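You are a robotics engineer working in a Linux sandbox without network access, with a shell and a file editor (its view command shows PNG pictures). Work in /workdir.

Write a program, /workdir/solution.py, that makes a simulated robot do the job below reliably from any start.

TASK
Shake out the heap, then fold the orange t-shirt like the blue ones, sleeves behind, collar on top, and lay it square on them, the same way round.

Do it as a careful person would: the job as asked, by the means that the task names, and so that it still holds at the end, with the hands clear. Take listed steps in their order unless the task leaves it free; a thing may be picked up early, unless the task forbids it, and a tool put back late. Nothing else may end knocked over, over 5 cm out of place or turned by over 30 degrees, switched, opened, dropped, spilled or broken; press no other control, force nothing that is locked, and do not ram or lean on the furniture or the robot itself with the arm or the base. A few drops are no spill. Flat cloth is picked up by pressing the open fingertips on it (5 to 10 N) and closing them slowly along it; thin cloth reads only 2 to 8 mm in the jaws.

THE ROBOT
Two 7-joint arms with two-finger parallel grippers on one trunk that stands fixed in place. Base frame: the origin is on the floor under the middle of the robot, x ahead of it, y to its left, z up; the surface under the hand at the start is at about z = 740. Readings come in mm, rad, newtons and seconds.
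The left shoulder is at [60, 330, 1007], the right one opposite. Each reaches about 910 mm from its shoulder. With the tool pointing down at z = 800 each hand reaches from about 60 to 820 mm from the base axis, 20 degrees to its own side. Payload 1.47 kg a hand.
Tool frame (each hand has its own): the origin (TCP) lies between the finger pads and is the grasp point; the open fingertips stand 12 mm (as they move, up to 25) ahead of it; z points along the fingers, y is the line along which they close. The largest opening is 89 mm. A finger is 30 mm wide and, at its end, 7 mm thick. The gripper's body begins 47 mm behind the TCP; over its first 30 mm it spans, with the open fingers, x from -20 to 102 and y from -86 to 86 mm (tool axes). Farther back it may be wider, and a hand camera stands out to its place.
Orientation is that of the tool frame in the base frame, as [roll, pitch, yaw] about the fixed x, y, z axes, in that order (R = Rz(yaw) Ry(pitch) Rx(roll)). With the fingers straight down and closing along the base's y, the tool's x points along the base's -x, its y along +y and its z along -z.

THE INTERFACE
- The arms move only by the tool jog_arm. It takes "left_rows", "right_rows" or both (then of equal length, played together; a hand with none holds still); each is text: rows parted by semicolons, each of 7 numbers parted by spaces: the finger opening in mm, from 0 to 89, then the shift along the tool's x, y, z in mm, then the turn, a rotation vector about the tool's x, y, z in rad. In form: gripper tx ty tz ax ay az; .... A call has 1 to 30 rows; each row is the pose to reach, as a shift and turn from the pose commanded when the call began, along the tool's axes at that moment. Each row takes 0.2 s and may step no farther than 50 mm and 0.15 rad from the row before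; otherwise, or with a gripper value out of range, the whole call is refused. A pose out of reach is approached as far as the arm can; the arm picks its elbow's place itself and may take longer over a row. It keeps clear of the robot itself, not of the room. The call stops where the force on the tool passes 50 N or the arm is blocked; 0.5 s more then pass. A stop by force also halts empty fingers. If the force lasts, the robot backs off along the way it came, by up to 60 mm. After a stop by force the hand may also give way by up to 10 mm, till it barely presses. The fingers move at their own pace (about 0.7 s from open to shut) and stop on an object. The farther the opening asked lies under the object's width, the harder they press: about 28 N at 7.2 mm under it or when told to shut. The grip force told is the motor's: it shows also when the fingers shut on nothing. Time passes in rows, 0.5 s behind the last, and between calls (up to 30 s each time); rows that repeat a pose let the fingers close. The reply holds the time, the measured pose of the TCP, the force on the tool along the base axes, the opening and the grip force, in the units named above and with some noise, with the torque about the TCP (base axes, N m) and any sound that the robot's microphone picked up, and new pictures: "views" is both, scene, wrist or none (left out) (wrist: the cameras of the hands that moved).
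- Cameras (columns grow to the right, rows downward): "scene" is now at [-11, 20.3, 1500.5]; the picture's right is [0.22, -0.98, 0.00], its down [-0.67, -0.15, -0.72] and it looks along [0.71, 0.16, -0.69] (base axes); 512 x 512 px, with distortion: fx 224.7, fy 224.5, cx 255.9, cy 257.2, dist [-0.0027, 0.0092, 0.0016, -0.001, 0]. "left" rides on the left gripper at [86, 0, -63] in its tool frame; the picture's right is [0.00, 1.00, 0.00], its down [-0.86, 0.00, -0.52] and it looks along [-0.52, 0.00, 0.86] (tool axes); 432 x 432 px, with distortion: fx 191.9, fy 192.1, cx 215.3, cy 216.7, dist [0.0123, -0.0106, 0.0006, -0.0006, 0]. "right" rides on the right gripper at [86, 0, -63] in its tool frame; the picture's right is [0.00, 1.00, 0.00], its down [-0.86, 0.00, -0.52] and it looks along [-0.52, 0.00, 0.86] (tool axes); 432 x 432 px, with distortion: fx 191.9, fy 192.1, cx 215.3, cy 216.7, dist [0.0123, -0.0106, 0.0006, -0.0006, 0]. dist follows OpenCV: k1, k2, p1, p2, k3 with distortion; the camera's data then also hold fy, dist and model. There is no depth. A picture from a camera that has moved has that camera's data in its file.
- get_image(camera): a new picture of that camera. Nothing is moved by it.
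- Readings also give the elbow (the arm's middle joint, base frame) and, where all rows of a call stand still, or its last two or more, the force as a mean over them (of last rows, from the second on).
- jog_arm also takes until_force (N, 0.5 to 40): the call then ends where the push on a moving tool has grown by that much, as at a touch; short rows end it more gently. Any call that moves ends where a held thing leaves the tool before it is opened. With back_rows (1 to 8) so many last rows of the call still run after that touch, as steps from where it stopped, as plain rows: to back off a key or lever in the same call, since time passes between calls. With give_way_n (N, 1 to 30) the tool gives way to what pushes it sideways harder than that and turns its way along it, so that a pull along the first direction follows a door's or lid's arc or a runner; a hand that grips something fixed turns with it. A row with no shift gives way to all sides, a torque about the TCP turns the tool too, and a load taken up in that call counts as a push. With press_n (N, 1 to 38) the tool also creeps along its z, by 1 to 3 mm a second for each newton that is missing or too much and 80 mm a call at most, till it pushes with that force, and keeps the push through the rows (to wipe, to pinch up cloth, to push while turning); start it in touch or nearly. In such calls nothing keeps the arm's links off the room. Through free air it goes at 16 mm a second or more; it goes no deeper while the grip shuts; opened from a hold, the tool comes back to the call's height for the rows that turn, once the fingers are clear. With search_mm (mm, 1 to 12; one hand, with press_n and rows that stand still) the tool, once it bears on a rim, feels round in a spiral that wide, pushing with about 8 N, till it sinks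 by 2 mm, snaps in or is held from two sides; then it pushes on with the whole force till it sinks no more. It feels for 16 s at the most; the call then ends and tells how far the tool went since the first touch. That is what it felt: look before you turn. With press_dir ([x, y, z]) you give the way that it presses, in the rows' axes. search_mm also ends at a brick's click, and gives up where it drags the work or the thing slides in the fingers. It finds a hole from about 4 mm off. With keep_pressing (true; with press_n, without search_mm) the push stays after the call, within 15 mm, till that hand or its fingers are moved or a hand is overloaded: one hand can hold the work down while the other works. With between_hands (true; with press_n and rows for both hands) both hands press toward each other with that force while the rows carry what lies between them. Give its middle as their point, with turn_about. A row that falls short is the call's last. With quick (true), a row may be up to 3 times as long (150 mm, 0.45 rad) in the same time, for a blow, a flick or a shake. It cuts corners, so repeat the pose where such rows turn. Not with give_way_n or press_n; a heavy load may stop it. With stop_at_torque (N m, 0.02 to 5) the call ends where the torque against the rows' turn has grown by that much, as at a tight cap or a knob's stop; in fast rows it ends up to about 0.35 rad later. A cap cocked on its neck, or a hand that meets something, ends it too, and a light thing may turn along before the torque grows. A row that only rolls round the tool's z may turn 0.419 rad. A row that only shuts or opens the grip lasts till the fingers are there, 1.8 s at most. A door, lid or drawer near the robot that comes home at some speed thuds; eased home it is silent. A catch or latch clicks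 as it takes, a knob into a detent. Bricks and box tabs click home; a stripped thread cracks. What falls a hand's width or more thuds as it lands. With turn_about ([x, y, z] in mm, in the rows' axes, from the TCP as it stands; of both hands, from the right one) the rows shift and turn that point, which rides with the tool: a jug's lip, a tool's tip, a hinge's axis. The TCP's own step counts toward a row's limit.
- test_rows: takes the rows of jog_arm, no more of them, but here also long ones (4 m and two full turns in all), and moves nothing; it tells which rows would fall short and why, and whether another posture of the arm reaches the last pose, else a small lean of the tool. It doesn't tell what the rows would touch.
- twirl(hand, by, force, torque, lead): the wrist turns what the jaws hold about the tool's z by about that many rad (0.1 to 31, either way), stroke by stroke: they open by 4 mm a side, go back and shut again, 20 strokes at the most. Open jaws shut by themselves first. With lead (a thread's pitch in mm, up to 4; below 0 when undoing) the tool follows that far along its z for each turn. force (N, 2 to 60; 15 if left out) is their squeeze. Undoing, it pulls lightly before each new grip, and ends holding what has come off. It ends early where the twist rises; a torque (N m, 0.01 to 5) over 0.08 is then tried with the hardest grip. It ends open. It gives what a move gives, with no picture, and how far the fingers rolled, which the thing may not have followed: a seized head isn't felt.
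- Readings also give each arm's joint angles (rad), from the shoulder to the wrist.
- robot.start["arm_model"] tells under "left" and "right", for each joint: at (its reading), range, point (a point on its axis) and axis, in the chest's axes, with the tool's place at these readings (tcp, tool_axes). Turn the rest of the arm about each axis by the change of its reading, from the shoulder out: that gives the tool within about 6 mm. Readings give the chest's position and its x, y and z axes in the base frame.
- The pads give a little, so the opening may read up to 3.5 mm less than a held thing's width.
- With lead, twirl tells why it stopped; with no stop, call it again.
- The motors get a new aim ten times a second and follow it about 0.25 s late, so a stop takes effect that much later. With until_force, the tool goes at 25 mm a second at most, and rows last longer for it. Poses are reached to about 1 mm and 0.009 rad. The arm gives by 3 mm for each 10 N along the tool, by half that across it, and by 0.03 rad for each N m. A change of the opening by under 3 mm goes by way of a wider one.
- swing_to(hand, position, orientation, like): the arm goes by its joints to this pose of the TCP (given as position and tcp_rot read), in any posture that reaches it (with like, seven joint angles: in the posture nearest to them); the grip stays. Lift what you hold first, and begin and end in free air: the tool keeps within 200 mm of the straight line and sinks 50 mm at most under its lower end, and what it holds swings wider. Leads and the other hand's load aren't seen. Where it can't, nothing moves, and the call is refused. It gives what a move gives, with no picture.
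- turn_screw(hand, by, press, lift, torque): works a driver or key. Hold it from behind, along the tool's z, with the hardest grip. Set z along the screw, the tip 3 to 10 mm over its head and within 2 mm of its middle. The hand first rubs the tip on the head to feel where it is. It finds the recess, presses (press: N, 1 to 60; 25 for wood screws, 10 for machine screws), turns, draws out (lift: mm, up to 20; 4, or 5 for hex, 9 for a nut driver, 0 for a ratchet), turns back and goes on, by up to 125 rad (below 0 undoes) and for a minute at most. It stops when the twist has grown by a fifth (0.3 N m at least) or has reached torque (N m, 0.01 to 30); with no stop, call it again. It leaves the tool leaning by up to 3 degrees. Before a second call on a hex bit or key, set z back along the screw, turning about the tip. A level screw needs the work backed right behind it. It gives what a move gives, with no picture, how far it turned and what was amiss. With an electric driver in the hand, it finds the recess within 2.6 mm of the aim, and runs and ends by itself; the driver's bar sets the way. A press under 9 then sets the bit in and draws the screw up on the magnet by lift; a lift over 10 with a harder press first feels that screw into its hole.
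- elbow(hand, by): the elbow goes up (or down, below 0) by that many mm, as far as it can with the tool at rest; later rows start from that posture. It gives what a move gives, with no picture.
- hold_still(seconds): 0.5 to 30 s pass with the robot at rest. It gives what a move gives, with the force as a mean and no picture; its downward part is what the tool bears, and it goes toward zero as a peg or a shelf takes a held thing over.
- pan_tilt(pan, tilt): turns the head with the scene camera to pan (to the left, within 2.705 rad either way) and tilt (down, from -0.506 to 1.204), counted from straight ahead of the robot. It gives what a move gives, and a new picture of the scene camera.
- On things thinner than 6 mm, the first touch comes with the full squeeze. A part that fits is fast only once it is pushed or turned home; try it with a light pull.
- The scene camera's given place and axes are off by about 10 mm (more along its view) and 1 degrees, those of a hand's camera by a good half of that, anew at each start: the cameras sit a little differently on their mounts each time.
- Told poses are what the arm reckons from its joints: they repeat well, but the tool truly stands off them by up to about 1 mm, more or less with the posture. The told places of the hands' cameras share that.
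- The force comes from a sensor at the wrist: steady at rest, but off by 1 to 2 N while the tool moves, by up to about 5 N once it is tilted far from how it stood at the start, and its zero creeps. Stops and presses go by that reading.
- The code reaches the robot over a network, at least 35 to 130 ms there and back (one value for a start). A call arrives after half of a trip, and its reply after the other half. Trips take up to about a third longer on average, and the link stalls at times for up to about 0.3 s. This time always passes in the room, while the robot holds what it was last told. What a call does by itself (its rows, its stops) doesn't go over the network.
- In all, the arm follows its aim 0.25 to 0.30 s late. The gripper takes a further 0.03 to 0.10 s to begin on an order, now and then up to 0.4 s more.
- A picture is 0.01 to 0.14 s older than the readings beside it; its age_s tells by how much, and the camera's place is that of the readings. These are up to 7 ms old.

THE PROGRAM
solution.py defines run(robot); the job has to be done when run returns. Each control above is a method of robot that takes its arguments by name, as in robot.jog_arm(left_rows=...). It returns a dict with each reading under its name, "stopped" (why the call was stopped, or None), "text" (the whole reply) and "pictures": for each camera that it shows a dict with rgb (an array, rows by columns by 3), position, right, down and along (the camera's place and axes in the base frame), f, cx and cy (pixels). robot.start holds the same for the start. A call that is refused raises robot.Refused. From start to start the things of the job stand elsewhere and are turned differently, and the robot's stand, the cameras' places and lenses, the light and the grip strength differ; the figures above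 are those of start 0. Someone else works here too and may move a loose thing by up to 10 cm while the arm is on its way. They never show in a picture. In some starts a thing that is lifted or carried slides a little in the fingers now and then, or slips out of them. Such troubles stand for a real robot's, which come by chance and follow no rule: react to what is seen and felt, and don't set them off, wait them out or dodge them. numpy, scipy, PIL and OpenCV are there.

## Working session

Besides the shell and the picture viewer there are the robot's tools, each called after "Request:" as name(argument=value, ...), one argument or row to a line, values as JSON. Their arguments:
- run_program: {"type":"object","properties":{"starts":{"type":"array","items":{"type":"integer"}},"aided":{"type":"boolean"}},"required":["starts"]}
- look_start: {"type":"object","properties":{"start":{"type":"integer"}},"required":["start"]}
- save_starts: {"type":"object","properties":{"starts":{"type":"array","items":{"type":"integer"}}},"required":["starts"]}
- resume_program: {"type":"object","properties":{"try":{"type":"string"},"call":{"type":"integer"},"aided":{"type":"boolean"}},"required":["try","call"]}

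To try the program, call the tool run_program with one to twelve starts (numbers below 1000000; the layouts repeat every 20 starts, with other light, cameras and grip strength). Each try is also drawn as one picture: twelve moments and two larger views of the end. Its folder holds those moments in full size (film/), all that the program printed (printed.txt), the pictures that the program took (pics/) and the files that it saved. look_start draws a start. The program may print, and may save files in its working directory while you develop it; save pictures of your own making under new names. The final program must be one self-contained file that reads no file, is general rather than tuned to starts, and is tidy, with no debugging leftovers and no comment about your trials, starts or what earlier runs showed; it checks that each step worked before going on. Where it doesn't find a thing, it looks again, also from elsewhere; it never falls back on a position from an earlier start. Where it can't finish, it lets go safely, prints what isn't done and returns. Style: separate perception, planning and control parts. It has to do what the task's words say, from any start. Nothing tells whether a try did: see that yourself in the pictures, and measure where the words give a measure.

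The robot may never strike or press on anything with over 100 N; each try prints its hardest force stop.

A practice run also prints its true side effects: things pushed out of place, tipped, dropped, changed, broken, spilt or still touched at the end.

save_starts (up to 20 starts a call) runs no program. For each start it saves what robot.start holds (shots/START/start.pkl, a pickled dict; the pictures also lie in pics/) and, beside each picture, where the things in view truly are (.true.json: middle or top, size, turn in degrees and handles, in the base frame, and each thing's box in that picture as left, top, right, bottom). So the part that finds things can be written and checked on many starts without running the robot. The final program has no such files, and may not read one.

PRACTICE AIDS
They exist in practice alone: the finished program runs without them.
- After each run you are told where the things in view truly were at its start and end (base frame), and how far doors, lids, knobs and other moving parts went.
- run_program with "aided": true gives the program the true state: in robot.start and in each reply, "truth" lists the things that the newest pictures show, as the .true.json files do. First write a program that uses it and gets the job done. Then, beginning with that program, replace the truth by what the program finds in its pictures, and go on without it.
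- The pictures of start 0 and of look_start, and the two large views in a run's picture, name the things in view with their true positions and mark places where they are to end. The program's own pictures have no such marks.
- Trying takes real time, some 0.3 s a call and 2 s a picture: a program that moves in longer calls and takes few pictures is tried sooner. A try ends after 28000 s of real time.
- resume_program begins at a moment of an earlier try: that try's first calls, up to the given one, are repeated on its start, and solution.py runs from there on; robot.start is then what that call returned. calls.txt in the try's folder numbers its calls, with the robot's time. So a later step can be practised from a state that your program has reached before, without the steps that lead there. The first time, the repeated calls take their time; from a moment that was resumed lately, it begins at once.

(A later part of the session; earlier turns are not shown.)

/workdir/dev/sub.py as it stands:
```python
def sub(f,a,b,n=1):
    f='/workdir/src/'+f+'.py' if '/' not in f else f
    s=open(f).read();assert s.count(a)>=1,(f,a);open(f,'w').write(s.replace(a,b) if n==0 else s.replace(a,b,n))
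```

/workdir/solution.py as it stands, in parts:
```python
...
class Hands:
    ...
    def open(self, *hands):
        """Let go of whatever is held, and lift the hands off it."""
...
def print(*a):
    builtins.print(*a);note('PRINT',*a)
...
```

```bash
cd /workdir; cat src/b_camera.py src/c_map.py src/d_pile.py
```

```text
# ---------------------------------------------------------------------------------------
# Perception: cameras
# ---------------------------------------------------------------------------------------

class View:
    """One picture with its camera; `fix` is the turn and shift of the camera on its mount."""

    def __init__(self, name, picture, fix=(0,) * 6):
        self.name, self.rgb = name, picture['rgb']
        axes = np.array([picture['right'], picture['down'], picture['along']], float).T
        self.position = np.asarray(picture['position'], float) + axes @ np.asarray(fix[3:], float)
        self.axes = axes @ Rotation.from_rotvec(fix[:3]).as_matrix()
        self.focal = np.array([picture['f'], picture.get('fy', picture['f'])])
        self.centre = np.array([picture['cx'], picture['cy']])
        self.dist = np.asarray(picture.get('dist', [0] * 5), float)

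    def slopes(self, points):
        """Tangents of the angles to the right of and below the optical axis."""
        local = (np.asarray(points, float) - self.position) @ self.axes
        return np.clip(local[..., :2] / np.maximum(local[..., 2:], 1e-3), -1.7, 1.7)

    def project(self, points):
        x, y = np.moveaxis(self.slopes(points), -1, 0)
        k1, k2, p1, p2, k3 = self.dist
        r2 = x * x + y * y
        gain = 1 + r2 * (k1 + r2 * (k2 + r2 * k3))
        bent = np.stack([x * gain + 2 * p1 * x * y + p2 * (r2 + 2 * x * x),
                         y * gain + 2 * p2 * x * y + p1 * (r2 + 2 * y * y)], -1)
        return bent * self.focal + self.centre

    def rays(self, pixels):
        normal = ((np.asarray(pixels, float) - self.centre) / self.focal).reshape(-1, 1, 2)
        slopes = cv2.undistortPoints(normal, np.eye(3), self.dist).reshape(-1, 2)
        return np.c_[slopes, np.ones(len(slopes))] @ self.axes.T


def channels(rgb):
    return np.moveaxis(rgb.astype(np.float32), -1, 0)


def is_orange(rgb):
    r, g, b = channels(rgb)
    return (r > 1.25 * g) & (r > 1.6 * b) & (r > 45) & (g > 0.9 * b)


def is_green(rgb):
    r, g, b = channels(rgb)
    return (g - 0.7 * r - 0.3 * b > 0.12 * g) & (g > 0.93 * b) & (g > 12)


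def is_blue(rgb):
    r, g, b = channels(rgb)
    return (b > 1.2 * g) & (b > 1.45 * r) & (b > 35)


def is_white(rgb, cloth_red):
    """The print's white, judged against the brightness of the cloth round it."""
    r, g, b = channels(rgb)
    return (b > 0.62 * r) & (g > 0.72 * r) & (r > 0.62 * cloth_red)


def largest_blob(mask):
    labels, count = ndimage.label(mask)
    if count == 0:
        return mask
    return labels == 1 + np.argmax(np.bincount(labels.ravel())[1:])


def table_rim(rgb):
    """Sub-pixel points on the outline of the green table top."""
    smooth = cv2.GaussianBlur(rgb.astype(np.float32), (0, 0), 0.8)
    greenness = smooth @ np.array([-0.7, 1.0, -0.3], np.float32)
    mask = cv2.morphologyEx(is_green(smooth).astype(np.uint8), cv2.MORPH_OPEN, np.ones((5, 5)))
    offsets = np.arange(-4, 4.1, 0.5)
    found = [np.zeros((0, 2))]
    for contour in cv2.findContours(mask, cv2.RETR_EXTERNAL, cv2.CHAIN_APPROX_NONE)[0]:
        points = contour[:, 0].astype(float)
        if len(points) < 200:
            continue
        normals = (np.roll(points, -5, 0) - np.roll(points, 5, 0))[:, ::-1] * [-1, 1]
        normals /= np.linalg.norm(normals, axis=1, keepdims=True) + 1e-9
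        inside = (points.min(1) > 6) & (points.max(1) < len(mask) - 7)
        points, normals = points[inside][::3], normals[inside][::3]
        probes = points[:, None] + normals[:, None] * offsets[:, None]
        profile = ndimage.map_coordinates(greenness, [probes[..., 1], probes[..., 0]], order=1)
        inner, outer = profile[:, :3].mean(1), profile[:, -3:].mean(1)
        clean = (inner > 8) & (outer < 0.4 * inner) & (outer > -0.5 * inner)
        share = (profile - outer[:, None])[clean] / (inner - outer)[clean, None]
        found.append(points[clean] + normals[clean] * (0.5 * share.sum(1) - 4.25)[:, None])
    return np.vstack(found)


def calibrate(views):
    """Mounting errors of all cameras, from the table's outline being one flat rectangle.

    Returns the fix of each camera and the table's near, far, right and left edge.
    """
    names = HANDS + ('scene',)
    spread = np.array([[0.008] * 3 + [4, 4, 8]] * 2 + [[0.014] * 3 + [8, 8, 16]])
    rims = [(view, table_rim(view.rgb)) for view in views]
    rims = [(view, view.rays(rim) @ view.axes) for view, rim in rims if len(rim) > 10]

    def on_table(x):
        fixes = dict(zip(names, x[:18].reshape(3, 6) * spread))
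        points, pixel = [], []
        for view, local in rims:
            fix = fixes[view.name]
            rays = local @ (view.axes @ Rotation.from_rotvec(fix[:3]).as_matrix()).T
            eye = view.position + view.axes @ fix[3:]
            fall = np.maximum(-rays[:, 2], 0.05)
            depth = (eye[2] - TABLE_Z) / fall
            points.append(eye[:2] + rays[:, :2] * depth[:, None])
            pixel.append(depth * np.linalg.norm(rays, axis=1) / fall / view.focal[0])
        along = direction(x[22])
        return np.vstack(points) @ np.array([along, perp(along)]).T, np.concatenate(pixel)

    points, _ = on_table(np.zeros(23))
    edges = []
    for axis in (0, 1):
        low, high = np.percentile(points[:, axis], [0.5, 99.5])
        edges += [np.median(points[abs(points[:, axis] - end) < 45, axis]) for end in (low, high)]
    x = np.r_[np.zeros(18), edges, 0]
    for gate in (40, 15, 6):
        points, pixel = on_table(x)
        gaps = abs(points[:, [0, 0, 1, 1]] - x[18:22])
        edge = gaps.argmin(1)
        near = np.flatnonzero(gaps.min(1) < gate * np.maximum(1, pixel / 3))

        def residuals(x):
            miss = (on_table(x)[0][near, edge[near] // 2] - x[18 + edge[near]]) / pixel[near]
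            soft = gate / 8
            robust = np.sign(miss) * soft * np.sqrt(np.log1p((miss / soft) ** 2))
            return np.r_[robust, 0.8 * x[:18], (x[18:22] - edges) / 200, x[22] / 0.2]

        x = least_squares(residuals, x, x_scale=np.r_[np.ones(18), [5] * 4, 0.005], max_nfev=15).x
    return dict(zip(names, x[:18].reshape(3, 6) * spread)), x[18:22]


# ---------------------------------------------------------------------------------------
# Perception: the table from above
# ---------------------------------------------------------------------------------------

CELL = 2.0
MAP_ORIGIN = np.array([200.0, -720.0])
MAP_SHAPE = (440, 680)
MAP_XY = MAP_ORIGIN + CELL * np.moveaxis(np.indices(MAP_SHAPE), 0, -1)


def gripper_mask(view):
    """The pixels of a hand camera that its own gripper may hide."""
    below = (np.indices(view.rgb.shape[:2])[0] - view.centre[1]) / view.focal[1]
    plain = is_orange(view.rgb) | is_green(view.rgb) | is_blue(view.rgb)
    other = ndimage.binary_opening(~plain & (below > 0.1), iterations=2)
    mask = ndimage.binary_propagation(below > 0.7, mask=other | (below > 0.7))
    return ndimage.binary_dilation(mask, iterations=3).astype(np.uint8)


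def rectify(view, z):
    """The picture laid on the level plane z, and the cells that the camera sees there."""
    points = np.dstack([MAP_XY, np.full(MAP_SHAPE, z)])
    pixels = view.project(points).astype(np.float32)
    seen = (pixels.min(-1) > 1) & (pixels.max(-1) < len(view.rgb) - 2)
    rgb = cv2.remap(view.rgb, pixels[..., 0], pixels[..., 1], cv2.INTER_LINEAR)
    if view.name in HANDS:
        seen &= cv2.remap(gripper_mask(view), pixels[..., 0], pixels[..., 1], cv2.INTER_NEAREST) == 0
    return rgb, seen


def outline(mask):
    """The outer boundary of the largest blob, as points on the table."""
    contours = cv2.findContours(mask.astype(np.uint8), cv2.RETR_EXTERNAL, cv2.CHAIN_APPROX_NONE)[0]
    if not contours:
        return np.zeros((0, 2))
    return MAP_ORIGIN + CELL * max(contours, key=cv2.contourArea)[:, 0, ::-1]


class TopView:
    """What lies on the table, from one or more views; the earlier views take precedence."""

    def __init__(self, views, z=TABLE_Z + 4):
        self.rgb = np.zeros(MAP_SHAPE + (3,), np.uint8)
        self.seen = np.zeros(MAP_SHAPE, bool)
        for view in views:
            rgb, seen = rectify(view, z)
            self.rgb[seen & ~self.seen] = rgb[seen & ~self.seen]
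            self.seen |= seen
        orange = largest_blob(ndimage.binary_opening(is_orange(self.rgb)))
        red, green, _ = channels(self.rgb)
        orange = ndimage.binary_dilation(orange, iterations=3, mask=red > 1.12 * green)
        self.cloth, self.print = orange, np.zeros(MAP_SHAPE, bool)
        if orange.any():
            hull = cv2.convexHull(np.argwhere(orange)[:, ::-1].astype(np.int32))
            within = cv2.fillConvexPoly(np.zeros(MAP_SHAPE, np.uint8), hull, 1) > 0
            white = within & is_white(self.rgb, np.median(self.rgb[orange][:, 0]))
            white &= ~is_green(self.rgb)
            closed = ndimage.binary_closing(orange | white, iterations=2)
            self.cloth = largest_blob(ndimage.binary_fill_holes(closed))
            self.print = white & ~orange & ndimage.binary_fill_holes(orange)
        self.points = MAP_XY[self.cloth]
        self.outline = outline(self.cloth)
        self.area = len(self.points) * CELL ** 2

    def edge(self, near, outward, span=45, half_width=15):
        """Where the cloth ends, going outward along a finger's track through `near`."""
        along = (self.points - near) @ outward
        track = (abs((self.points - near) @ perp(outward)) < half_width) & (abs(along) < span)
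        if track.sum() < 12 or along[track].max() > span - 2 * CELL:
            return None
        return near + outward * (np.sort(along[track])[-3] + CELL / 2)

    def extreme(self, outward, near=None, radius=80):
        """The point of the outline that stands out farthest in a direction."""
        points = self.outline
        if near is not None and (distance(points, near) < radius).any():
            points = points[distance(points, near) < radius]
        along = points @ outward
        return points[along > along.max() - 2.5].mean(0)

    def deepest(self):
        """The point of the cloth that is farthest from its outline."""
        return self.points[ndimage.distance_transform_edt(self.cloth)[self.cloth].argmax()]


# ---------------------------------------------------------------------------------------
# Perception: the shirt and the pile
# ---------------------------------------------------------------------------------------

NECK, SHOULDER, CUFF_TOP = (52, 0), (171, 52), (253, 98)
CUFF_LOW, ARMPIT, HEM = (213, 191), (171, 191), (171, 484)
HALF_SHIRT = np.array([(20, 10), NECK, (62, 14), SHOULDER, CUFF_TOP, CUFF_LOW, ARMPIT, HEM], float)
SHIRT = np.vstack([HALF_SHIRT, HALF_SHIRT[::-1] * [-1, 1]])
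NECKLINE = np.array([(6, 14), (20, 12), (40, 7), (57, 0), (70, 9), (95, 21)], float)
SHIRT_AREA = cv2.contourArea(SHIRT.astype(np.float32))


def draw(polygons, shrink=1):
    """A mask of the map's cells inside any of the polygons."""
    canvas = np.zeros((MAP_SHAPE[0] // shrink, MAP_SHAPE[1] // shrink), np.uint8)
    for polygon in polygons:
        if len(polygon) > 2:
            cells = (polygon - MAP_ORIGIN)[:, ::-1] / (CELL * shrink)
            cv2.fillPoly(canvas, [np.round(cells * 16).astype(np.int32)], 1, shift=4)
    return canvas > 0


def overlap(a, b):
    return np.count_nonzero(a & b) / max(np.count_nonzero(a | b), 1)


def refine(cost, guess, steps, rounds=150):
    guess = np.asarray(guess, float)
    simplex = np.vstack([guess, guess + np.diag(steps)])
    best = minimize(cost, guess, method='Nelder-Mead',
                    options={'initial_simplex': simplex, 'maxfev': rounds, 'xatol': 0.05})
    return best.fun, best.x


def fit_outline(mask, polygon, angles, within=True):
    """The frame in which a polygon covers a mask best `within` a region, and how well it does."""
    middle = MAP_XY[mask].mean(0)
    moments = cv2.moments(polygon.astype(np.float32))
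    centroid = np.array([moments['m10'], moments['m01']]) / moments['m00']

    def frame(x):
        return Frame(Frame(x[:2], x[2]).world(-centroid), x[2])

    def cost(x):
        return -overlap(mask & within, draw([frame(x).world(polygon)]) & within)

    guesses = sorted((np.r_[middle, angle] for angle in angles), key=cost)[:2]
    score, best = min((refine(cost, guess, [8, 8, 0.06]) for guess in guesses), key=lambda r: r[0])
    return frame(best), -score


Pile = namedtuple('Pile', 'frame width length top print outline')
Pile.__doc__ = """The top shirt of the pile: `frame` is at its middle, with v towards its collar.

`top` is the height of its print; the print's middle and the outline are given in that frame.
"""


def colour_blob(view, colour, z):
    """The picture laid on the plane z, the cells seen there, and the shirt of that colour or None."""
    rgb, seen = rectify(view, z)
    mask = colour(rgb) & seen
    blob = ndimage.binary_dilation(largest_blob(ndimage.binary_opening(mask, iterations=2)), iterations=6, mask=mask)
    return rgb, seen, blob if blob.sum() * CELL ** 2 > 15000 else None


def pile_masks(view, colour, z):
    """A folded shirt, the frame of its print and the words below that; None unless all are in view."""
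    rgb, seen, blob = colour_blob(view, colour, z)
    if blob is None:
        return None
    hull = draw([cv2.convexHull(MAP_XY[blob].astype(np.float32))[:, 0]])
    paleness = channels(rgb).min(0)
    white = hull & (paleness > (np.median(paleness[blob]) + np.percentile(paleness[hull], 97)) / 2)
    shirt = ndimage.binary_fill_holes(ndimage.binary_closing(blob | white, iterations=2))
    patch = largest_blob(ndimage.binary_opening(ndimage.binary_fill_holes(white), iterations=6))
    if not patch.any() or not seen[ndimage.binary_dilation(shirt, iterations=3)].all():
        return None
    gap = ndimage.distance_transform_edt(~patch) * CELL
    words = white & (gap > 6) & (gap < 40) & ndimage.binary_erosion(shirt, iterations=3)
    return (shirt, patch, words) if words.any() else None


def find_pile(views, colour, base):
    """A folded shirt that lies at the height `base` or above, from two views; None if it is hidden."""
    level = TABLE_Z + 55
    masks = [pile_masks(view, colour, level) for view in views]
    if None in masks:
        return None
    spots = [MAP_XY[patch].mean(0) for _, patch, _ in masks]
    slopes = [(view.position[:2] - spot) / (view.position[2] - level) for view, spot in zip(views, spots)]
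    closing = slopes[0] - slopes[1]
    top = level + (spots[1] - spots[0]) @ closing / (closing @ closing)
    masks = [pile_masks(view, colour, (top + base) / 2 - 2) for view in views]
    if None in masks:
        return None
    shirt, patch = masks[0][0] & masks[1][0], MAP_XY[masks[0][1] | masks[1][1]]
    if not shirt.any():
        return None
    up = np.linalg.eigh(np.cov(patch.T))[1][:, 0]
    up *= np.sign(up @ (patch.mean(0) - MAP_XY[masks[0][2] | masks[1][2]].mean(0)))
    middle, angle, size = bounding_box(MAP_XY[shirt], heading(up))
    frame = Frame(middle, angle)
    return Pile(frame, *size, top, frame.local(patch.mean(0)), frame.local(outline(shirt)))


def collar_offset(shirt):
    """How far the collar, whose two tips are a folded shirt's farthest points, lies off the middle."""
    u, v = shirt.outline.T
    return np.mean([u[np.argmax(np.where(abs(u - side * NECK[0]) < 45, v + 0.15 * side * u, -np.inf))]
                    for side in (1, -1)])


def bulge(shirt):
    """How far anything stands out from the two sides and the fold of a folded shirt."""
    u, v = shirt.outline.T
    sides = abs(v + 20) < 0.35 * shirt.length
    edges = ((u, sides & (u > 0)), (-u, sides & (u < 0)), (-v, (abs(u) < 0.4 * shirt.width) & (v < 0)))
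    return max(out.max() - np.percentile(out[edge], 30) if edge.any() else np.inf for out, edge in edges)


def find_fault(shirt, pile):
    """What keeps the shirt that was laid on the pile from being neat, or None."""
    size, wanted = np.array([shirt.width, shirt.length]), np.array([pile.width, pile.length])
    border = pile.frame.local(shirt.frame.world(shirt.outline))
    shift = shirt.print - pile.print - (0, (shirt.length - pile.length) / 2)
    faults = {
        'is not of the size of the blue ones': abs(size - wanted).max() > 21,
        'is not square on the pile': (abs(np.r_[border.min(0) + wanted / 2, border.max(0) - wanted / 2]).max() > 21
                                      or abs(wrap(shirt.frame.angle - pile.frame.angle)) > 0.12),
        'is not a rectangle': cv2.contourArea(shirt.outline.astype(np.float32)) < 0.86 * size.prod(),
        'has something sticking out': bulge(shirt) > 14,
        'does not show its collar in the middle': (max(abs(collar_offset(shirt)), abs(shift[0])) > 18
                                                   or abs(shift[1]) > 25),
        'is not smooth': shirt.top - pile.top > 48}
    return next((fault for fault, found in faults.items() if found), None)


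def has_moved(pile, view):
    """Whether blue cloth shows outside the place where the pile was."""
    rgb, seen = rectify(view, pile.top - 14)
    blue = abs(pile.frame.local(MAP_XY[ndimage.binary_opening(is_blue(rgb) & seen)]))
    beyond = (blue - [pile.width / 2, pile.length / 2]).max(1)
    return np.count_nonzero((beyond > 15) & (beyond < 110)) * CELL ** 2 > 800
```

```bash
cd /workdir; cat src/d_lie.py src/g_plan.py
```

```text
Lie = namedtuple('Lie', 'kind corners')
Lie.__doc__ = "Two free corners of the shirt, of the kind 'hem' or 'cuffs'."


def fold_along(a, b, stays):
    """The shirt's outline when folded along a-b, with the side of the point `stays` left in place."""
    normal = unit(perp(b - a))
    normal *= np.sign((stays - a) @ normal)
    sheet = Frame((400, 0), 0)
    cells = sheet.local(MAP_XY[draw([sheet.world(SHIRT)])])
    cells -= 2 * np.minimum((cells - a) @ normal, 0)[:, None] * normal
    mask = np.zeros(MAP_SHAPE, bool)
    mask[tuple(np.round((sheet.world(cells) - MAP_ORIGIN) / CELL).astype(int).T)] = True
    border = sheet.local(outline(ndimage.binary_closing(mask, iterations=2)))
    return cv2.approxPolyDP(border.astype(np.float32), 3, True)[:, 0].astype(float)


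def patterns():
    """The outlines that the shirt takes when laid down from two of its corners.

    Each comes with the corners to go on by, and with whether the body lies plain in it.
    """
    flip = np.array([-1.0, 1.0])
    hem, cuffs = Lie('hem', np.array([HEM, HEM * flip])), Lie('cuffs', np.array([CUFF_TOP, CUFF_TOP * flip]))
    yield SHIRT, hem, True
    for held, other, stays, lie in (
            (CUFF_TOP, CUFF_TOP, HEM, hem), (CUFF_LOW, CUFF_LOW, HEM, hem),
            (CUFF_TOP, CUFF_LOW, HEM, hem), (CUFF_TOP, SHOULDER, HEM, hem),
            (HEM, NECK, HEM * flip, hem), (HEM, SHOULDER, HEM * flip, hem),
            (HEM, CUFF_TOP, CUFF_TOP, cuffs)):
        shape = fold_along(np.array(held, float), other * flip, stays)
        yield shape, lie, stays is HEM
        if held != other:
            yield shape * flip, lie, stays is HEM


def evenly(curve, step=4.0):
    """Points at even steps along a curve, as complex numbers."""
    length = np.r_[0, np.cumsum(distance(curve[1:], curve[:-1]))]
    return np.interp(np.linspace(0, length[-1], round(length[-1] / step) + 1), length, curve @ [1, 1j])


def ripples(curves):
    """How far the points of each curve lie to its side, with its overall bend played down."""
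    chords = curves[:, -1:] - curves[:, :1]
    aside = np.imag((curves - curves[:, :1]) * np.conj(chords)) / np.maximum(abs(chords), 1)
    bends = np.vander(np.linspace(-1, 1, curves.shape[1]), 4)
    return aside - 0.8 * aside @ (bends @ np.linalg.pinv(bends))


def find_cuffs(top):
    """The sleeves' tips, found along the outline from the notch of the neck; None without one."""
    border = ndimage.gaussian_filter1d(top.outline, 1.5, axis=0, mode='wrap')
    border = evenly(np.vstack([border, border[:1]]))[:-1]
    if np.imag(np.conj(border) * np.roll(border, -1)).sum() < 0:
        border = border[::-1]
    notch = evenly(np.vstack([NECKLINE[::-1] * [-1, 1], NECKLINE]))
    stretches = np.array([np.roll(border, len(notch) // 2 - i)[:len(notch)] for i in range(len(border))])
    misfit = np.std(ripples(stretches) - ripples(notch[None]), axis=1)
    if misfit.min() > 1.8:
        return None
    border = np.roll(border, -misfit.argmin())
    chords = np.roll(border, -12) - np.roll(border, 12)
    bulge = -np.imag((border - np.roll(border, 12)) * np.conj(chords)) / np.maximum(abs(chords), 1)
    tips = [border[steps[bulge[steps].argmax()]] for steps in (np.arange(45, 85), -np.arange(45, 85))]
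    return [np.array([tip.real, tip.imag]) for tip in tips]


def recognise(top):
    """Pairs of corners to lift the shirt by, the surest first; a mere heap has none."""
    if top.area < 0.45 * SHIRT_AREA:
        return []
    fits = [(*fit_outline(top.cloth, shape, np.arange(0, 2 * np.pi, 0.25)), lie, plain)
            for shape, lie, plain in patterns()]
    frame, score, (kind, corners), plain = max(fits, key=lambda fit: fit[1] + 0.04 * (fit[2].kind == 'cuffs'))
    outward = {'hem': (1, 1), 'cuffs': (1, -0.3)}[kind]
    fitted = Lie(kind, [top.extreme(frame.u * outward[0] * np.sign(corner[0]) + frame.v * outward[1],
                                    frame.world(corner)) for corner in corners])
    cuffs = find_cuffs(top)
    lies = [Lie('cuffs', cuffs)] if cuffs else []
    if score > 0.84:
        lies.insert(0 if plain else 1, fitted)
    return lies


def shows_print(top):
    return np.count_nonzero(top.print) * CELL ** 2 > 700


def find_neck(top, frame):
    """The point between both tips of the collar, which are sought near where `frame` has them."""
    return np.mean([top.extreme(0.1 * side * frame.u - frame.v, frame.world((side * NECK[0], 0)), 35)
                    for side in (1, -1)], 0)


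def shoulder_drop(top, frame):
    """How far below the neck the cloth begins on the lower of the two shoulders."""
    u, v = frame.local(top.points).T
    return max(v[abs(u - shoulder) < 5].min(initial=1000) for shoulder in (-115, 115))


def find_laid_out(top, hem):
    """The frame of the shirt that trails from the middle of its raised hem, and how well it fits."""
    frame, score = fit_outline(top.cloth, SHIRT, [0], MAP_XY[..., 0] < hem[0] - 120)
    neck = find_neck(top, frame)
    return Frame(neck, heading(hem - neck)), score


def find_half_folded(top, frame):
    """The frame of the shirt that is folded in half, square to its fold, and its length."""
    border = frame.local(top.outline)
    fold = border[(abs(border[:, 0]) < 130) & (border[:, 1] > 170)]
    if len(fold) < 50:
        return frame, 0
    frame = Frame(frame.origin, frame.angle - np.arctan(np.polyfit(*fold.T, 1)[0]))
    u, v = frame.local(top.points).T
    neck, end = np.percentile(v[abs(u) < 100], [0.1, 99.5])
    middle = np.percentile(u[v > end - 40], [0.5, 99.5]).mean()
    return Frame(frame.world((middle, neck)), frame.angle), end - neck


def find_crease(top, frame, side):
    """How far from the middle line a turned-over side ends, or None if that is hidden."""
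    u, v = frame.local(top.outline).T
    edge = top.outline[(abs(v - 95) < 35) & (abs(side * u - 130) < 50)]
    beyond = np.round((edge + side * frame.u * 12 - MAP_ORIGIN) / CELL).astype(int)
    edge = edge[is_green(top.rgb)[tuple(beyond.T)]]
    return side * frame.local(edge)[:, 0].mean() if len(edge) > 10 else None


Packet = namedtuple('Packet', 'frame width length fill')
Packet.__doc__ = 'A folded shirt: `frame` is at the middle of its collar edge, with v towards its fold.'


def bounding_box(points, angle):
    """The middle, angle and size of the tightest rectangle whose v axis is near `angle`."""
    def extent(turn, spare):
        return np.percentile(Frame((0, 0), turn).local(points), [spare, 100 - spare], axis=0)

    angle = min(angle + np.arange(-0.3, 0.3, 0.01), key=lambda turn: np.diff(extent(turn, 1), axis=0).prod())
    low, high = extent(angle, 0.05)
    return Frame((0, 0), angle).world((low + high) / 2), angle, high - low + CELL


def find_packet(top, angle):
    middle, angle, (width, length) = bounding_box(top.points, angle)
    return Packet(Frame(middle - direction(angle) * length / 2, angle), width, length, top.area / (width * length))


# ---------------------------------------------------------------------------------------
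# Planning
# ---------------------------------------------------------------------------------------

HEM_GRIP = 16                   # a hem is held this far in from its corners
HEM_SPAN = 315
CREASE = 109                    # the turned-over sides end this far from the middle line
SIDE_GRIP = 127                 # a side is turned over by its edge this far below the neck
PACKET_INSET = 28               # the folded shirt is held this far in from the ends of its fold
PACKET_GRIP = 39                # so much of that fold goes into the jaws
PACKET_YAW = {'left': 0.5 * np.pi, 'right': -1.5 * np.pi}
OVERSHOOT = 55                  # the hanging shirt is carried this far past the pile's collar
REACH = 900                     # from a shoulder to the fingertips
PUSH_AT = 50                    # pushed on its side this far from its middle towards the collar,
PIVOT = 155                     # the pile turns about a point this far from it the other way
TAPER = 0.07                    # the pile's sides close in towards its collar


def yaw_near(way, wanted):
    """The yaw nearest to `wanted` at which the jaws close along `way`."""
    yaw = heading(way) - np.pi / 2
    return yaw + np.pi * np.round((wanted - yaw) / np.pi)


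def corner_drop(hand, state, spread):
    """How far the lowest corner of fingers that are `spread` apart lies below their middle."""
    return abs(tool_rotation(hand, state).as_matrix()[2, :2]) @ [15, spread / 2]


def tip_grasp(top, tip, depth=22):
    """A pinch at a point that stands out from the cloth."""
    inward = unit(top.points[distance(top.points, tip) < 55].mean(0) - tip)
    return Grasp(tip, inward, depth, 5)


def can_pinch(hand, grasp, table, pile_points):
    x, y = grasp.edge - grasp.inward * 25
    return (table[0] + 5 < x and table[2] < y < table[3] and distance(pile_points, (x, y)).min() > 35
            and level_lean(hand, at(grasp.edge, TABLE_Z), grasp.inward) is not None)


def plan_heap_grasp(top, can_pinch, skip):
    """The hand and pinch for the heap's most outstanding tip, passing over `skip` of them."""
    tips = top.outline[np.argsort(-distance(top.outline, top.points.mean(0)))]
    choices = []
    while len(tips):
        grasp = tip_grasp(top, tips[0])
        choices += [(hand, grasp) for hand in HANDS if can_pinch(hand, grasp)][:1]
        tips = tips[distance(tips, tips[0]) > 50]
    if not choices:
        raise Setback('the shirt is out of reach')
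    return choices[skip % len(choices)]


def left_first(points, facing=0.0):
    return sorted(points, key=lambda point: -point @ perp(direction(facing)))


def plan_cuff_grasps(top, cuffs):
    return {hand: tip_grasp(top, cuff) for hand, cuff in zip(HANDS, left_first(cuffs))}


def plan_hem_grasps(top, corners, facing=0.0, yaws=(0.5 * np.pi, -1.2 * np.pi)):
    """Pinches just inside both corners of the hem, for a span that faces that way."""
    left, right = left_first(corners, facing)
    along = unit(left - right)
    inward = perp(along) * np.sign(perp(along) @ (top.points.mean(0) - left))
    return {hand: Grasp(corner - SIDE[hand] * along * HEM_GRIP, inward,
                        yaw=yaw_near(inward, yaw), least=ONE_LAYER)
            for hand, corner, yaw in zip(HANDS, (left, right), yaws)}


def plan_lift(top, lies, can_pinch):
    """The kind of the first pair of corners that both hands can pinch, and those pinches."""
    for kind, corners in lies:
        grasps = {'hem': plan_hem_grasps, 'cuffs': plan_cuff_grasps}[kind](top, corners)
        if all(can_pinch(hand, grasp) for hand, grasp in grasps.items()):
            return kind, grasps
    return None, None


def plan_side_grasp(top, frame, side):
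    """The pinch on a sleeve that takes the whole side of the half-folded shirt with it."""
    edge = top.edge(frame.world((side * 200, SIDE_GRIP)), side * frame.u, span=90)
    if edge is None:
        raise Setback('a side of the shirt is not where it should be')
    return Grasp(edge, -side * frame.u, 22, 4)


def plan_draw_in(crease, wanted):
    """How far to draw a turned-over side inward, given that its crease rolls out again once let go."""
    slack = 0 if crease is None else crease - CREASE
    return 2 * np.clip(12 + 1.5 * slack + CREASE - wanted, 0, 28)


def plan_packet_grasps(top, packet):
    """Pinches through all layers at both ends of the packet's fold."""
    frame = packet.frame
    u, v = frame.local(top.points).T
    right, left = np.percentile(u[v > packet.length - 50], [0.5, 99.5])
    return {hand: Grasp(frame.world((end - SIDE[hand] * PACKET_INSET, packet.length)), -frame.v, PACKET_GRIP,
                        thickness=8, yaw=PACKET_YAW[hand] + frame.angle, dip=0.34, least=3.5)
            for hand, end in zip(HANDS, (left, right))}


def plan_packet_way(frame, apart, stations, table, grip=None):
    """Goals for the hands at the packet's fold; each station has v, z and a lean along v.

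    The hands lean apart, but the right one leans inward rather than over the table's edge.
    """
    def goal(hand, v, z, lean):
        xy = frame.world((SIDE[hand] * apart / 2, v))
        sideways = -0.25 if hand == 'left' else np.interp(xy[1] - table[2], [140, 205], [-0.3, 0.25])
        yaw, lean = PACKET_YAW[hand] + frame.angle, frame.v * lean + frame.u * sideways
        return Goal(at(xy, z + corner_drop(hand, np.r_[xy, z, yaw, lean], 0)), yaw, grip, lean)

    return {hand: [goal(hand, *station) for station in stations] for hand in HANDS}


def turned(frame, angle):
    """Where the pile's frame gets to when it is pushed round by an angle."""
    return Frame(frame.world((0, -PIVOT)) + direction(frame.angle + angle) * PIVOT, frame.angle + angle)


def plan_pile_turn(pile):
    """The frame to which the pile has to turn for the left hand to reach over its collar, or None."""
    def need(frame):
        over = frame.world((pile.width / 2 - PACKET_INSET, pile.length / 2 + OVERSHOOT))
        return distance(at(over, pile.top + pile.length - 15), SHOULDERS['left'])

    if need(pile.frame) < REACH:
        return None
    frames = [turned(pile.frame, angle) for angle in np.arange(0.1, 1.0, 0.02)]
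    return next((frame for frame in frames if need(frame) < REACH - 15), frames[-1])


def plan_push(pile, target):
    """The way of the right hand's open fingers that pushes the pile round into the `target` frame."""
    angle = wrap(target.angle - pile.frame.angle)
    side = -np.sign(angle)
    drift = target.origin - turned(pile.frame, angle).origin
    way = []
    for share, gap in [(0, 19)] + [(share, 0) for share in np.linspace(0, 1, 5)] + [(1, 19)]:
        frame = turned(pile.frame, share * angle)
        xy = frame.world((side * (pile.width / 2 + 15 + gap), PUSH_AT)) + share * drift
        yaw, lean = frame.angle - side * TAPER - np.pi / 2, -frame.u * (0.3 if side > 0 else 0)
        way.append(Goal(at(xy, TABLE_Z - 4 + corner_drop('right', np.r_[xy, TABLE_Z, yaw, lean], 80)), yaw, 65, lean))
    return way
```

```bash
cd /workdir/dev; cat > ed56.py <<'E'
from sub import sub
sub('h_task', "except (Setback, self.hands.robot.Refused, ValueError) as setback:", "except (Setback, self.hands.robot.Refused, ValueError, IndexError, cv2.error) as setback:")
E
PYTHONPATH=. python3 ed56.py; cd /workdir; cat src/*.py > solution.py; python3 -m pyflakes solution.py; python3 -c "import solution; print('ok')"; awk 'length>120' solution.py | wc -l; grep -n "open(\|pickle\|truth" solution.py | grep -v "hands.open\|def open"; rm -rf src_v056; cp -r src src_v056; wc solution.py
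```

```text
ok
0
 1487  8057 68523 solution.py
python3.13: No module named pyflakes
```

```bash
cd /workdir; cat > dev/names.py <<'E'
import ast, builtins, symtable, re
src=open('/workdir/solution.py').read()
t=symtable.symtable(src,'s','exec')
top={s.get_name() for s in t.get_symbols() if s.is_assigned() or s.is_imported() or s.is_namespace()}
used=set()
def walk(t):
    for s in t.get_symbols():
        if s.is_global() and s.is_referenced():
            used.add(s.get_name())
            if s.get_name() not in top and not hasattr(builtins,s.get_name()): print('undefined',s.get_name(),t.get_name())
    for c in t.get_children(): walk(c)
walk(t)
print('unused globals',top-used)
for n in ast.walk(ast.parse(src)):
    if isinstance(n,ast.FunctionDef) and len(re.findall(r'\b'+n.name+r'\b',src))<2: print('unused def',n.name)
E
python3 dev/names.py; nproc; uptime
```

```text
unused globals {'run'}
unused def run
2
 10:59:22 up 16:15,  0 users,  load average: 0.13, 0.16, 0.07
```

Request:
run_program(
  starts=[300,301,302,303,304,305,306,307,308,309,310,311],
  aided=false,
)

```text
start 300: the program ran to its end; ended at 654 s after 382 calls; force stops 0; side effects: none; picture: runs/056_start300/film.png
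truly, at the start (base frame, mm): orange club t-shirt middle [505.0, 71.0, 777.0], its own corners (two of the hem, then the upper outer ends) [[517.0, 3.0, 742.0], [487.0, 48.0, 742.0], [495.0, 181.0, 741.0], [568.0, 57.0, 745.0]], the middle of its top edge [512.0, 107.0, 797.0], 16% lying open; folded club t-shirt middle [642.0, -403.0, 771.0], turned -92.0 degrees; folded club t-shirt middle [648.0, -403.0, 750.0], turned -93.0 degrees
truly, at the end (base frame, mm): orange club t-shirt middle [609.0, -403.0, 796.0], its own corners (two of the hem, then the upper outer ends) [[718.0, -374.0, 789.0], [696.0, -440.0, 786.0], [634.0, -492.0, 782.0], [624.0, -368.0, 782.0]], the middle of its top edge [734.0, -404.0, 783.0], 26% lying open; folded club t-shirt middle [628.0, -398.0, 771.0], turned -93.0 degrees; folded club t-shirt middle [634.0, -402.0, 750.0], turned -95.0 degrees
Setback: the cloth slipped out of the fingers.
Setback: the shirt does not show its collar in the middle.

start 301: the program ran to its end; ended at 571 s after 337 calls; force stops 0; side effects: none; picture: runs/056_start301/film.png
truly, at the start (base frame, mm): orange club t-shirt middle [504.0, 93.0, 775.0], its own corners (two of the hem, then the upper outer ends) [[423.0, 98.0, 742.0], [499.0, 116.0, 741.0], [521.0, -5.0, 741.0], [443.0, 166.0, 744.0]], the middle of its top edge [595.0, 40.0, 741.0], 17% lying open; folded club t-shirt middle [623.0, -328.0, 771.0], turned -70.0 degrees; folded club t-shirt middle [630.0, -321.0, 750.0], turned -72.0 degrees
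truly, at the end (base frame, mm): orange club t-shirt middle [609.0, -334.0, 794.0], its own corners (two of the hem, then the upper outer ends) [[718.0, -273.0, 789.0], [720.0, -323.0, 790.0], [625.0, -376.0, 785.0], [606.0, -284.0, 783.0]], the middle of its top edge [728.0, -302.0, 792.0], 26% lying open; folded club t-shirt middle [623.0, -328.0, 771.0], turned -70.0 degrees; folded club t-shirt middle [630.0, -321.0, 750.0], turned -72.0 degrees
Setback: the shirt is not of the size of the blue ones.

start 302: the program ran to its end; ended at 1413 s after 798 calls; force stops 0; side effects: none; picture: runs/056_start302/film.png
truly, at the start (base frame, mm): orange club t-shirt middle [505.0, 71.0, 777.0], its own corners (two of the hem, then the upper outer ends) [[517.0, 3.0, 742.0], [487.0, 48.0, 742.0], [495.0, 181.0, 741.0], [568.0, 57.0, 745.0]], the middle of its top edge [512.0, 107.0, 797.0], 16% lying open; folded club t-shirt middle [542.0, -481.0, 771.0], turned -73.0 degrees; folded club t-shirt middle [549.0, -471.0, 750.0], turned -75.0 degrees
truly, at the end (base frame, mm): orange club t-shirt middle [524.0, -468.0, 796.0], its own corners (two of the hem, then the upper outer ends) [[614.0, -375.0, 785.0], [644.0, -472.0, 800.0], [559.0, -511.0, 782.0], [485.0, -385.0, 782.0]], the middle of its top edge [637.0, -419.0, 790.0], 27% lying open; folded club t-shirt middle [532.0, -465.0, 771.0], turned -64.0 degrees; folded club t-shirt middle [538.0, -461.0, 750.0], turned -66.0 degrees
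Setback: the shirt is not square on the pile.
Setback: the shirt does not shake out.
Setback: the shirt is not a rectangle.
Setback: the shirt has something sticking out.

start 303: the program ran to its end; ended at 247 s after 153 calls; force stops 0; side effects: none; picture: runs/056_start303/film.png
truly, at the start (base frame, mm): orange club t-shirt middle [485.0, 95.0, 777.0], its own corners (two of the hem, then the upper outer ends) [[473.0, 163.0, 742.0], [503.0, 119.0, 742.0], [495.0, -14.0, 741.0], [422.0, 109.0, 745.0]], the middle of its top edge [478.0, 59.0, 797.0], 16% lying open; folded club t-shirt middle [610.0, -345.0, 771.0], turned -62.0 degrees; folded club t-shirt middle [615.0, -340.0, 750.0], turned -63.0 degrees
truly, at the end (base frame, mm): orange club t-shirt middle [603.0, -351.0, 796.0], its own corners (two of the hem, then the upper outer ends) [[683.0, -263.0, 789.0], [740.0, -365.0, 792.0], [638.0, -398.0, 782.0], [564.0, -331.0, 795.0]], the middle of its top edge [722.0, -286.0, 785.0], 28% lying open; folded club t-shirt middle [610.0, -345.0, 771.0], turned -62.0 degrees; folded club t-shirt middle [615.0, -340.0, 750.0], turned -63.0 degrees

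start 304: the program ran to its end; ended at 293 s after 178 calls; force stops 0; side effects: none; picture: runs/056_start304/film.png
truly, at the start (base frame, mm): orange club t-shirt middle [505.0, 71.0, 777.0], its own corners (two of the hem, then the upper outer ends) [[517.0, 3.0, 742.0], [487.0, 48.0, 742.0], [495.0, 181.0, 741.0], [568.0, 57.0, 745.0]], the middle of its top edge [512.0, 107.0, 797.0], 16% lying open
truly, at the end (base frame, mm): orange club t-shirt middle [608.0, -454.0, 797.0], its own corners (two of the hem, then the upper outer ends) [[718.0, -468.0, 793.0], [670.0, -534.0, 791.0], [589.0, -503.0, 782.0], [637.0, -400.0, 782.0]], the middle of its top edge [732.0, -506.0, 783.0], 28% lying open; folded club t-shirt middle [627.0, -457.0, 771.0], turned -114.0 degrees; folded club t-shirt middle [632.0, -457.0, 750.0], turned -116.0 degrees

start 305: the program ran to its end; ended at 763 s after 438 calls; force stops 0; side effects: none; picture: runs/056_start305/film.png
truly, at the start (base frame, mm): orange club t-shirt middle [505.0, 71.0, 777.0], its own corners (two of the hem, then the upper outer ends) [[517.0, 3.0, 742.0], [487.0, 48.0, 742.0], [495.0, 181.0, 741.0], [568.0, 57.0, 745.0]], the middle of its top edge [512.0, 107.0, 797.0], 16% lying open; folded club t-shirt middle [654.0, -297.0, 771.0], turned -59.0 degrees; folded club t-shirt middle [659.0, -292.0, 750.0], turned -60.0 degrees
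truly, at the end (base frame, mm): orange club t-shirt middle [637.0, -305.0, 796.0], its own corners (two of the hem, then the upper outer ends) [[722.0, -228.0, 791.0], [749.0, -291.0, 795.0], [681.0, -325.0, 782.0], [620.0, -246.0, 782.0]], the middle of its top edge [746.0, -248.0, 791.0], 27% lying open; folded club t-shirt middle [654.0, -297.0, 771.0], turned -59.0 degrees; folded club t-shirt middle [659.0, -292.0, 750.0], turned -60.0 degrees
Setback: the shirt does not show its collar in the middle.
Setback: the cloth slipped out of the fingers.

start 306: the program ran to its end; ended at 1389 s after 796 calls; force stops 0; side effects: none; picture: runs/056_start306/film.png
truly, at the start (base frame, mm): orange club t-shirt middle [505.0, 71.0, 777.0], its own corners (two of the hem, then the upper outer ends) [[517.0, 3.0, 742.0], [487.0, 48.0, 742.0], [495.0, 181.0, 741.0], [568.0, 57.0, 745.0]], the middle of its top edge [512.0, 107.0, 797.0], 16% lying open; folded club t-shirt middle [484.0, -407.0, 771.0], turned -84.0 degrees; folded club t-shirt middle [494.0, -401.0, 750.0], turned -86.0 degrees
truly, at the end (base frame, mm): orange club t-shirt middle [462.0, -410.0, 796.0], its own corners (two of the hem, then the upper outer ends) [[552.0, -372.0, 788.0], [560.0, -433.0, 787.0], [473.0, -465.0, 782.0], [492.0, -408.0, 784.0]], the middle of its top edge [592.0, -404.0, 783.0], 26% lying open; folded club t-shirt middle [484.0, -407.0, 771.0], turned -84.0 degrees; folded club t-shirt middle [494.0, -401.0, 750.0], turned -86.0 degrees
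Setback: the cloth slipped out of the fingers.
Setback: the folds are askew.
Setback: the cloth slipped out of the fingers.
Setback: the shirt is not a rectangle.
Setback: the hand could not get over the cloth.

start 307: the program ran to its end; ended at 370 s after 214 calls; force stops 0; side effects: none; picture: runs/056_start307/film.png
truly, at the start (base frame, mm): orange club t-shirt middle [505.0, 71.0, 777.0], its own corners (two of the hem, then the upper outer ends) [[517.0, 3.0, 742.0], [487.0, 48.0, 742.0], [495.0, 181.0, 741.0], [568.0, 57.0, 745.0]], the middle of its top edge [512.0, 107.0, 797.0], 16% lying open; folded club t-shirt middle [485.0, -415.0, 771.0], turned -78.0 degrees; folded club t-shirt middle [493.0, -405.0, 750.0], turned -80.0 degrees
truly, at the end (base frame, mm): orange club t-shirt middle [471.0, -421.0, 797.0], its own corners (two of the hem, then the upper outer ends) [[551.0, -361.0, 786.0], [583.0, -437.0, 790.0], [465.0, -491.0, 782.0], [513.0, -407.0, 782.0]], the middle of its top edge [598.0, -395.0, 783.0], 27% lying open; folded club t-shirt middle [485.0, -415.0, 771.0], turned -78.0 degrees; folded club t-shirt middle [493.0, -405.0, 750.0], turned -80.0 degrees

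start 308: the program ran to its end; ended at 238 s after 157 calls; force stops 0; side effects: none; picture: runs/056_start308/film.png
truly, at the start (base frame, mm): orange club t-shirt middle [486.0, 73.0, 775.0], its own corners (two of the hem, then the upper outer ends) [[567.0, 69.0, 742.0], [491.0, 50.0, 741.0], [469.0, 171.0, 741.0], [547.0, 0.0, 744.0]], the middle of its top edge [395.0, 126.0, 741.0], 17% lying open; folded club t-shirt middle [496.0, -298.0, 771.0], turned -104.0 degrees; folded club t-shirt middle [503.0, -303.0, 750.0], turned -105.0 degrees
truly, at the end (base frame, mm): orange club t-shirt middle [481.0, -293.0, 795.0], its own corners (two of the hem, then the upper outer ends) [[585.0, -281.0, 783.0], [562.0, -384.0, 793.0], [491.0, -374.0, 782.0], [500.0, -278.0, 782.0]], the middle of its top edge [611.0, -330.0, 783.0], 29% lying open; folded club t-shirt middle [496.0, -298.0, 771.0], turned -104.0 degrees; folded club t-shirt middle [503.0, -303.0, 750.0], turned -105.0 degrees

start 309: the program ran to its end; ended at 428 s after 257 calls; force stops 0; side effects: none; picture: runs/056_start309/film.png
truly, at the start (base frame, mm): orange club t-shirt middle [486.0, 73.0, 775.0], its own corners (two of the hem, then the upper outer ends) [[567.0, 69.0, 742.0], [491.0, 50.0, 741.0], [469.0, 171.0, 741.0], [547.0, 0.0, 744.0]], the middle of its top edge [395.0, 126.0, 741.0], 17% lying open; folded club t-shirt middle [629.0, -395.0, 771.0], turned -104.0 degrees; folded club t-shirt middle [635.0, -400.0, 750.0], turned -106.0 degrees
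truly, at the end (base frame, mm): orange club t-shirt middle [601.0, -375.0, 795.0], its own corners (two of the hem, then the upper outer ends) [[733.0, -374.0, 787.0], [701.0, -445.0, 789.0], [616.0, -427.0, 782.0], [611.0, -312.0, 789.0]], the middle of its top edge [717.0, -403.0, 793.0], 27% lying open; folded club t-shirt middle [612.0, -380.0, 771.0], turned -105.0 degrees; folded club t-shirt middle [617.0, -387.0, 750.0], turned -107.0 degrees
Setback: the cloth slipped out of the fingers.

start 310: the program ran to its end; ended at 938 s after 548 calls; force stops 0; side effects: none; picture: runs/056_start310/film.png
truly, at the start (base frame, mm): orange club t-shirt middle [486.0, 73.0, 775.0], its own corners (two of the hem, then the upper outer ends) [[567.0, 68.0, 742.0], [491.0, 50.0, 741.0], [469.0, 171.0, 741.0], [547.0, 0.0, 744.0]], the middle of its top edge [395.0, 126.0, 741.0], 17% lying open; folded club t-shirt middle [606.0, -380.0, 771.0], turned -100.0 degrees; folded club t-shirt middle [612.0, -387.0, 750.0], turned -101.0 degrees
truly, at the end (base frame, mm): orange club t-shirt middle [581.0, -374.0, 795.0], its own corners (two of the hem, then the upper outer ends) [[718.0, -372.0, 783.0], [680.0, -444.0, 794.0], [576.0, -440.0, 782.0], [596.0, -309.0, 783.0]], the middle of its top edge [696.0, -394.0, 795.0], 26% lying open; folded club t-shirt middle [594.0, -373.0, 771.0], turned -101.0 degrees; folded club t-shirt middle [600.0, -382.0, 750.0], turned -103.0 degrees
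Setback: the cloth slipped out of the fingers.
Setback: the shirt does not show its collar in the middle.
Setback: the cloth slipped out of the fingers.

start 311: the program ran to its end; ended at 1257 s after 812 calls; force stops 0; side effects: tee is still touched; picture: runs/056_start311/film.png
truly, at the start (base frame, mm): orange club t-shirt middle [505.0, 71.0, 777.0], its own corners (two of the hem, then the upper outer ends) [[517.0, 3.0, 742.0], [487.0, 47.0, 742.0], [495.0, 181.0, 741.0], [568.0, 57.0, 745.0]], the middle of its top edge [512.0, 107.0, 797.0], 16% lying open; folded club t-shirt middle [499.0, -374.0, 771.0], turned -114.0 degrees; folded club t-shirt middle [505.0, -372.0, 750.0], turned -115.0 degrees
truly, at the end (base frame, mm): orange club t-shirt middle [467.0, 316.0, 796.0], its own corners (two of the hem, then the upper outer ends) [[401.0, 387.0, 901.0], [444.0, 315.0, 887.0], [534.0, 128.0, 744.0], [465.0, 384.0, 741.0]], the middle of its top edge [491.0, 202.0, 747.0], 25% lying open; folded club t-shirt middle [493.0, -377.0, 771.0], turned -111.0 degrees; folded club t-shirt middle [502.0, -374.0, 750.0], turned -110.0 degrees
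Setback: the shirt does not show its collar in the middle.
Setback: the shirt does not shake out.
Setback: the cloth is not where it was.
Setback: the cloth is not where it was.
Setback: the cloth is not where it was.
Setback: the cloth is not where it was.
Setback: the cloth is not where it was.
Setback: the cloth is not where it was.
Setback: the cloth is not where it was.
Setback: the cloth is not where it was.
Setback: the cloth is not where it was.
Setback: the cloth is not where it was.
Setback: the cloth is not where it was.
Setback: the cloth is not where it was.
Setback: the cloth is not where it was.
Setback: the cloth is not where it was.
Setback: the cloth is not where it was.
Setback: the cloth is not where it was.
Setback: the cloth is not where it was.
Setback: the cloth is not where it was.
Not done: the orange t-shirt does not lie neatly folded on the pile.
```

```bash
cd /workdir/runs; ls 056_start311 | head -20; ls 056_start311/film; ls 056_start311/pics | tail -12; wc -l 056_start311/calls.txt; sed -n 1,5p 056_start311/calls.txt | cut -c1-250; cat /workdir/dev/finals.py; cat /workdir/dev/judge.py
```

```text
calls.txt
film
film.png
pics
printed.txt
solution.py
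00_0s.png
01_188s.png
02_603s.png
03_732s.png
04_888s.png
05_973s.png
06_1031s.png
07_1046s.png
08_1104s.png
09_1177s.png
10_1231s.png
11_1257s.png
825_scene.json
825_scene.png
827_left.json
827_left.png
829_left.json
829_left.png
839_scene.json
839_scene.png
841_right.json
841_right.png
844_right.json
844_right.png
812 056_start311/calls.txt
1 1.6 s jog_arm
2 1.7 s get_image
3 1.8 s get_image
4 3.5 s jog_arm
5 3.5 s get_image
# finals.py runs... : packet before pick-up, laid shirt, with measures
from core import *
import re
ims=[]
for r in sys.argv[1:]:
    L=open(r+'/log.txt').read().split('\n');last=[];pile=None
    for l in L:
        m=re.match(r'(\d+) pic (\w+)',l)
        if m: last.append(f'{r}/{int(m[1]):03d}_{m[2]}.pkl')
        if l.startswith('NOTE find_packet') or l.startswith('NOTE find_fault') or (os.environ.get('HALF') and l.startswith('NOTE find_half')):
            z=795 if 'fault' in l else 752
            v=load(last[-1]);t=TopView([v],z);m=(t.points.max(0)+t.points.min(0))/2;R=175 if 'half' not in l else 270
            c=Canvas(v,(m[0]-R,m[0]+R,m[1]-R,m[1]+R),R/175*1.15,z,last[-1].split('runs/')[-1][:-4].replace('start',''));c.truth(v);ims.append(cv2.resize(c.im,(304,304)))
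sheet(ims,int(os.environ.get('COLS',6)))
from core import *
import re
for r in sys.argv[1:]:
    last=[]
    for l in open(r+'/log.txt'):
        m=re.match(r'(\d+) pic (\w+)',l)
        if m: last.append(f'{r}/{int(m[1]):03d}_{m[2]}.pkl')
        if l.startswith('NOTE find_pile'): pics=last[-2:]
        if l.startswith('NOTE find_packet'): pile=find_pile([load(f) for f in pics],is_blue,740)
        if l.startswith('NOTE find_fault'):
            vs=[load(f) for f in last[-2:]];p=find_pile(vs,is_orange,pile.top);t=[t for t in vs[-1].truth if 'orange' in t['name']]
            n=p.frame.local(t[0]['neck'][:2])[0] if t else np.nan
            b=pile.frame.local(p.frame.world(p.outline));w=np.array([pile.width,pile.length])/2
            print(last[-1][8:-10].replace('start',''),'pile %3.0f %3.0f c%3.0f | %3.0f %3.0f top %2.0f fill %.3f bulge %2.0f print %3.0f %3.0f collar %3.0f (true %3.0f)'%(pile.width,pile.length,collar_offset(pile),p.width,p.length,p.top-pile.top,cv2.contourArea(p.outline.astype(np.float32))/p.width/p.length,bulge(p),*(p.print-pile.print),collar_offset(p),n),'edges %3.0f %3.0f %3.0f %3.0f ang %5.2f'%(*(b.min(0)+w),*(b.max(0)-w),wrap(p.frame.angle-pile.frame.angle)),find_fault(p,pile))
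```

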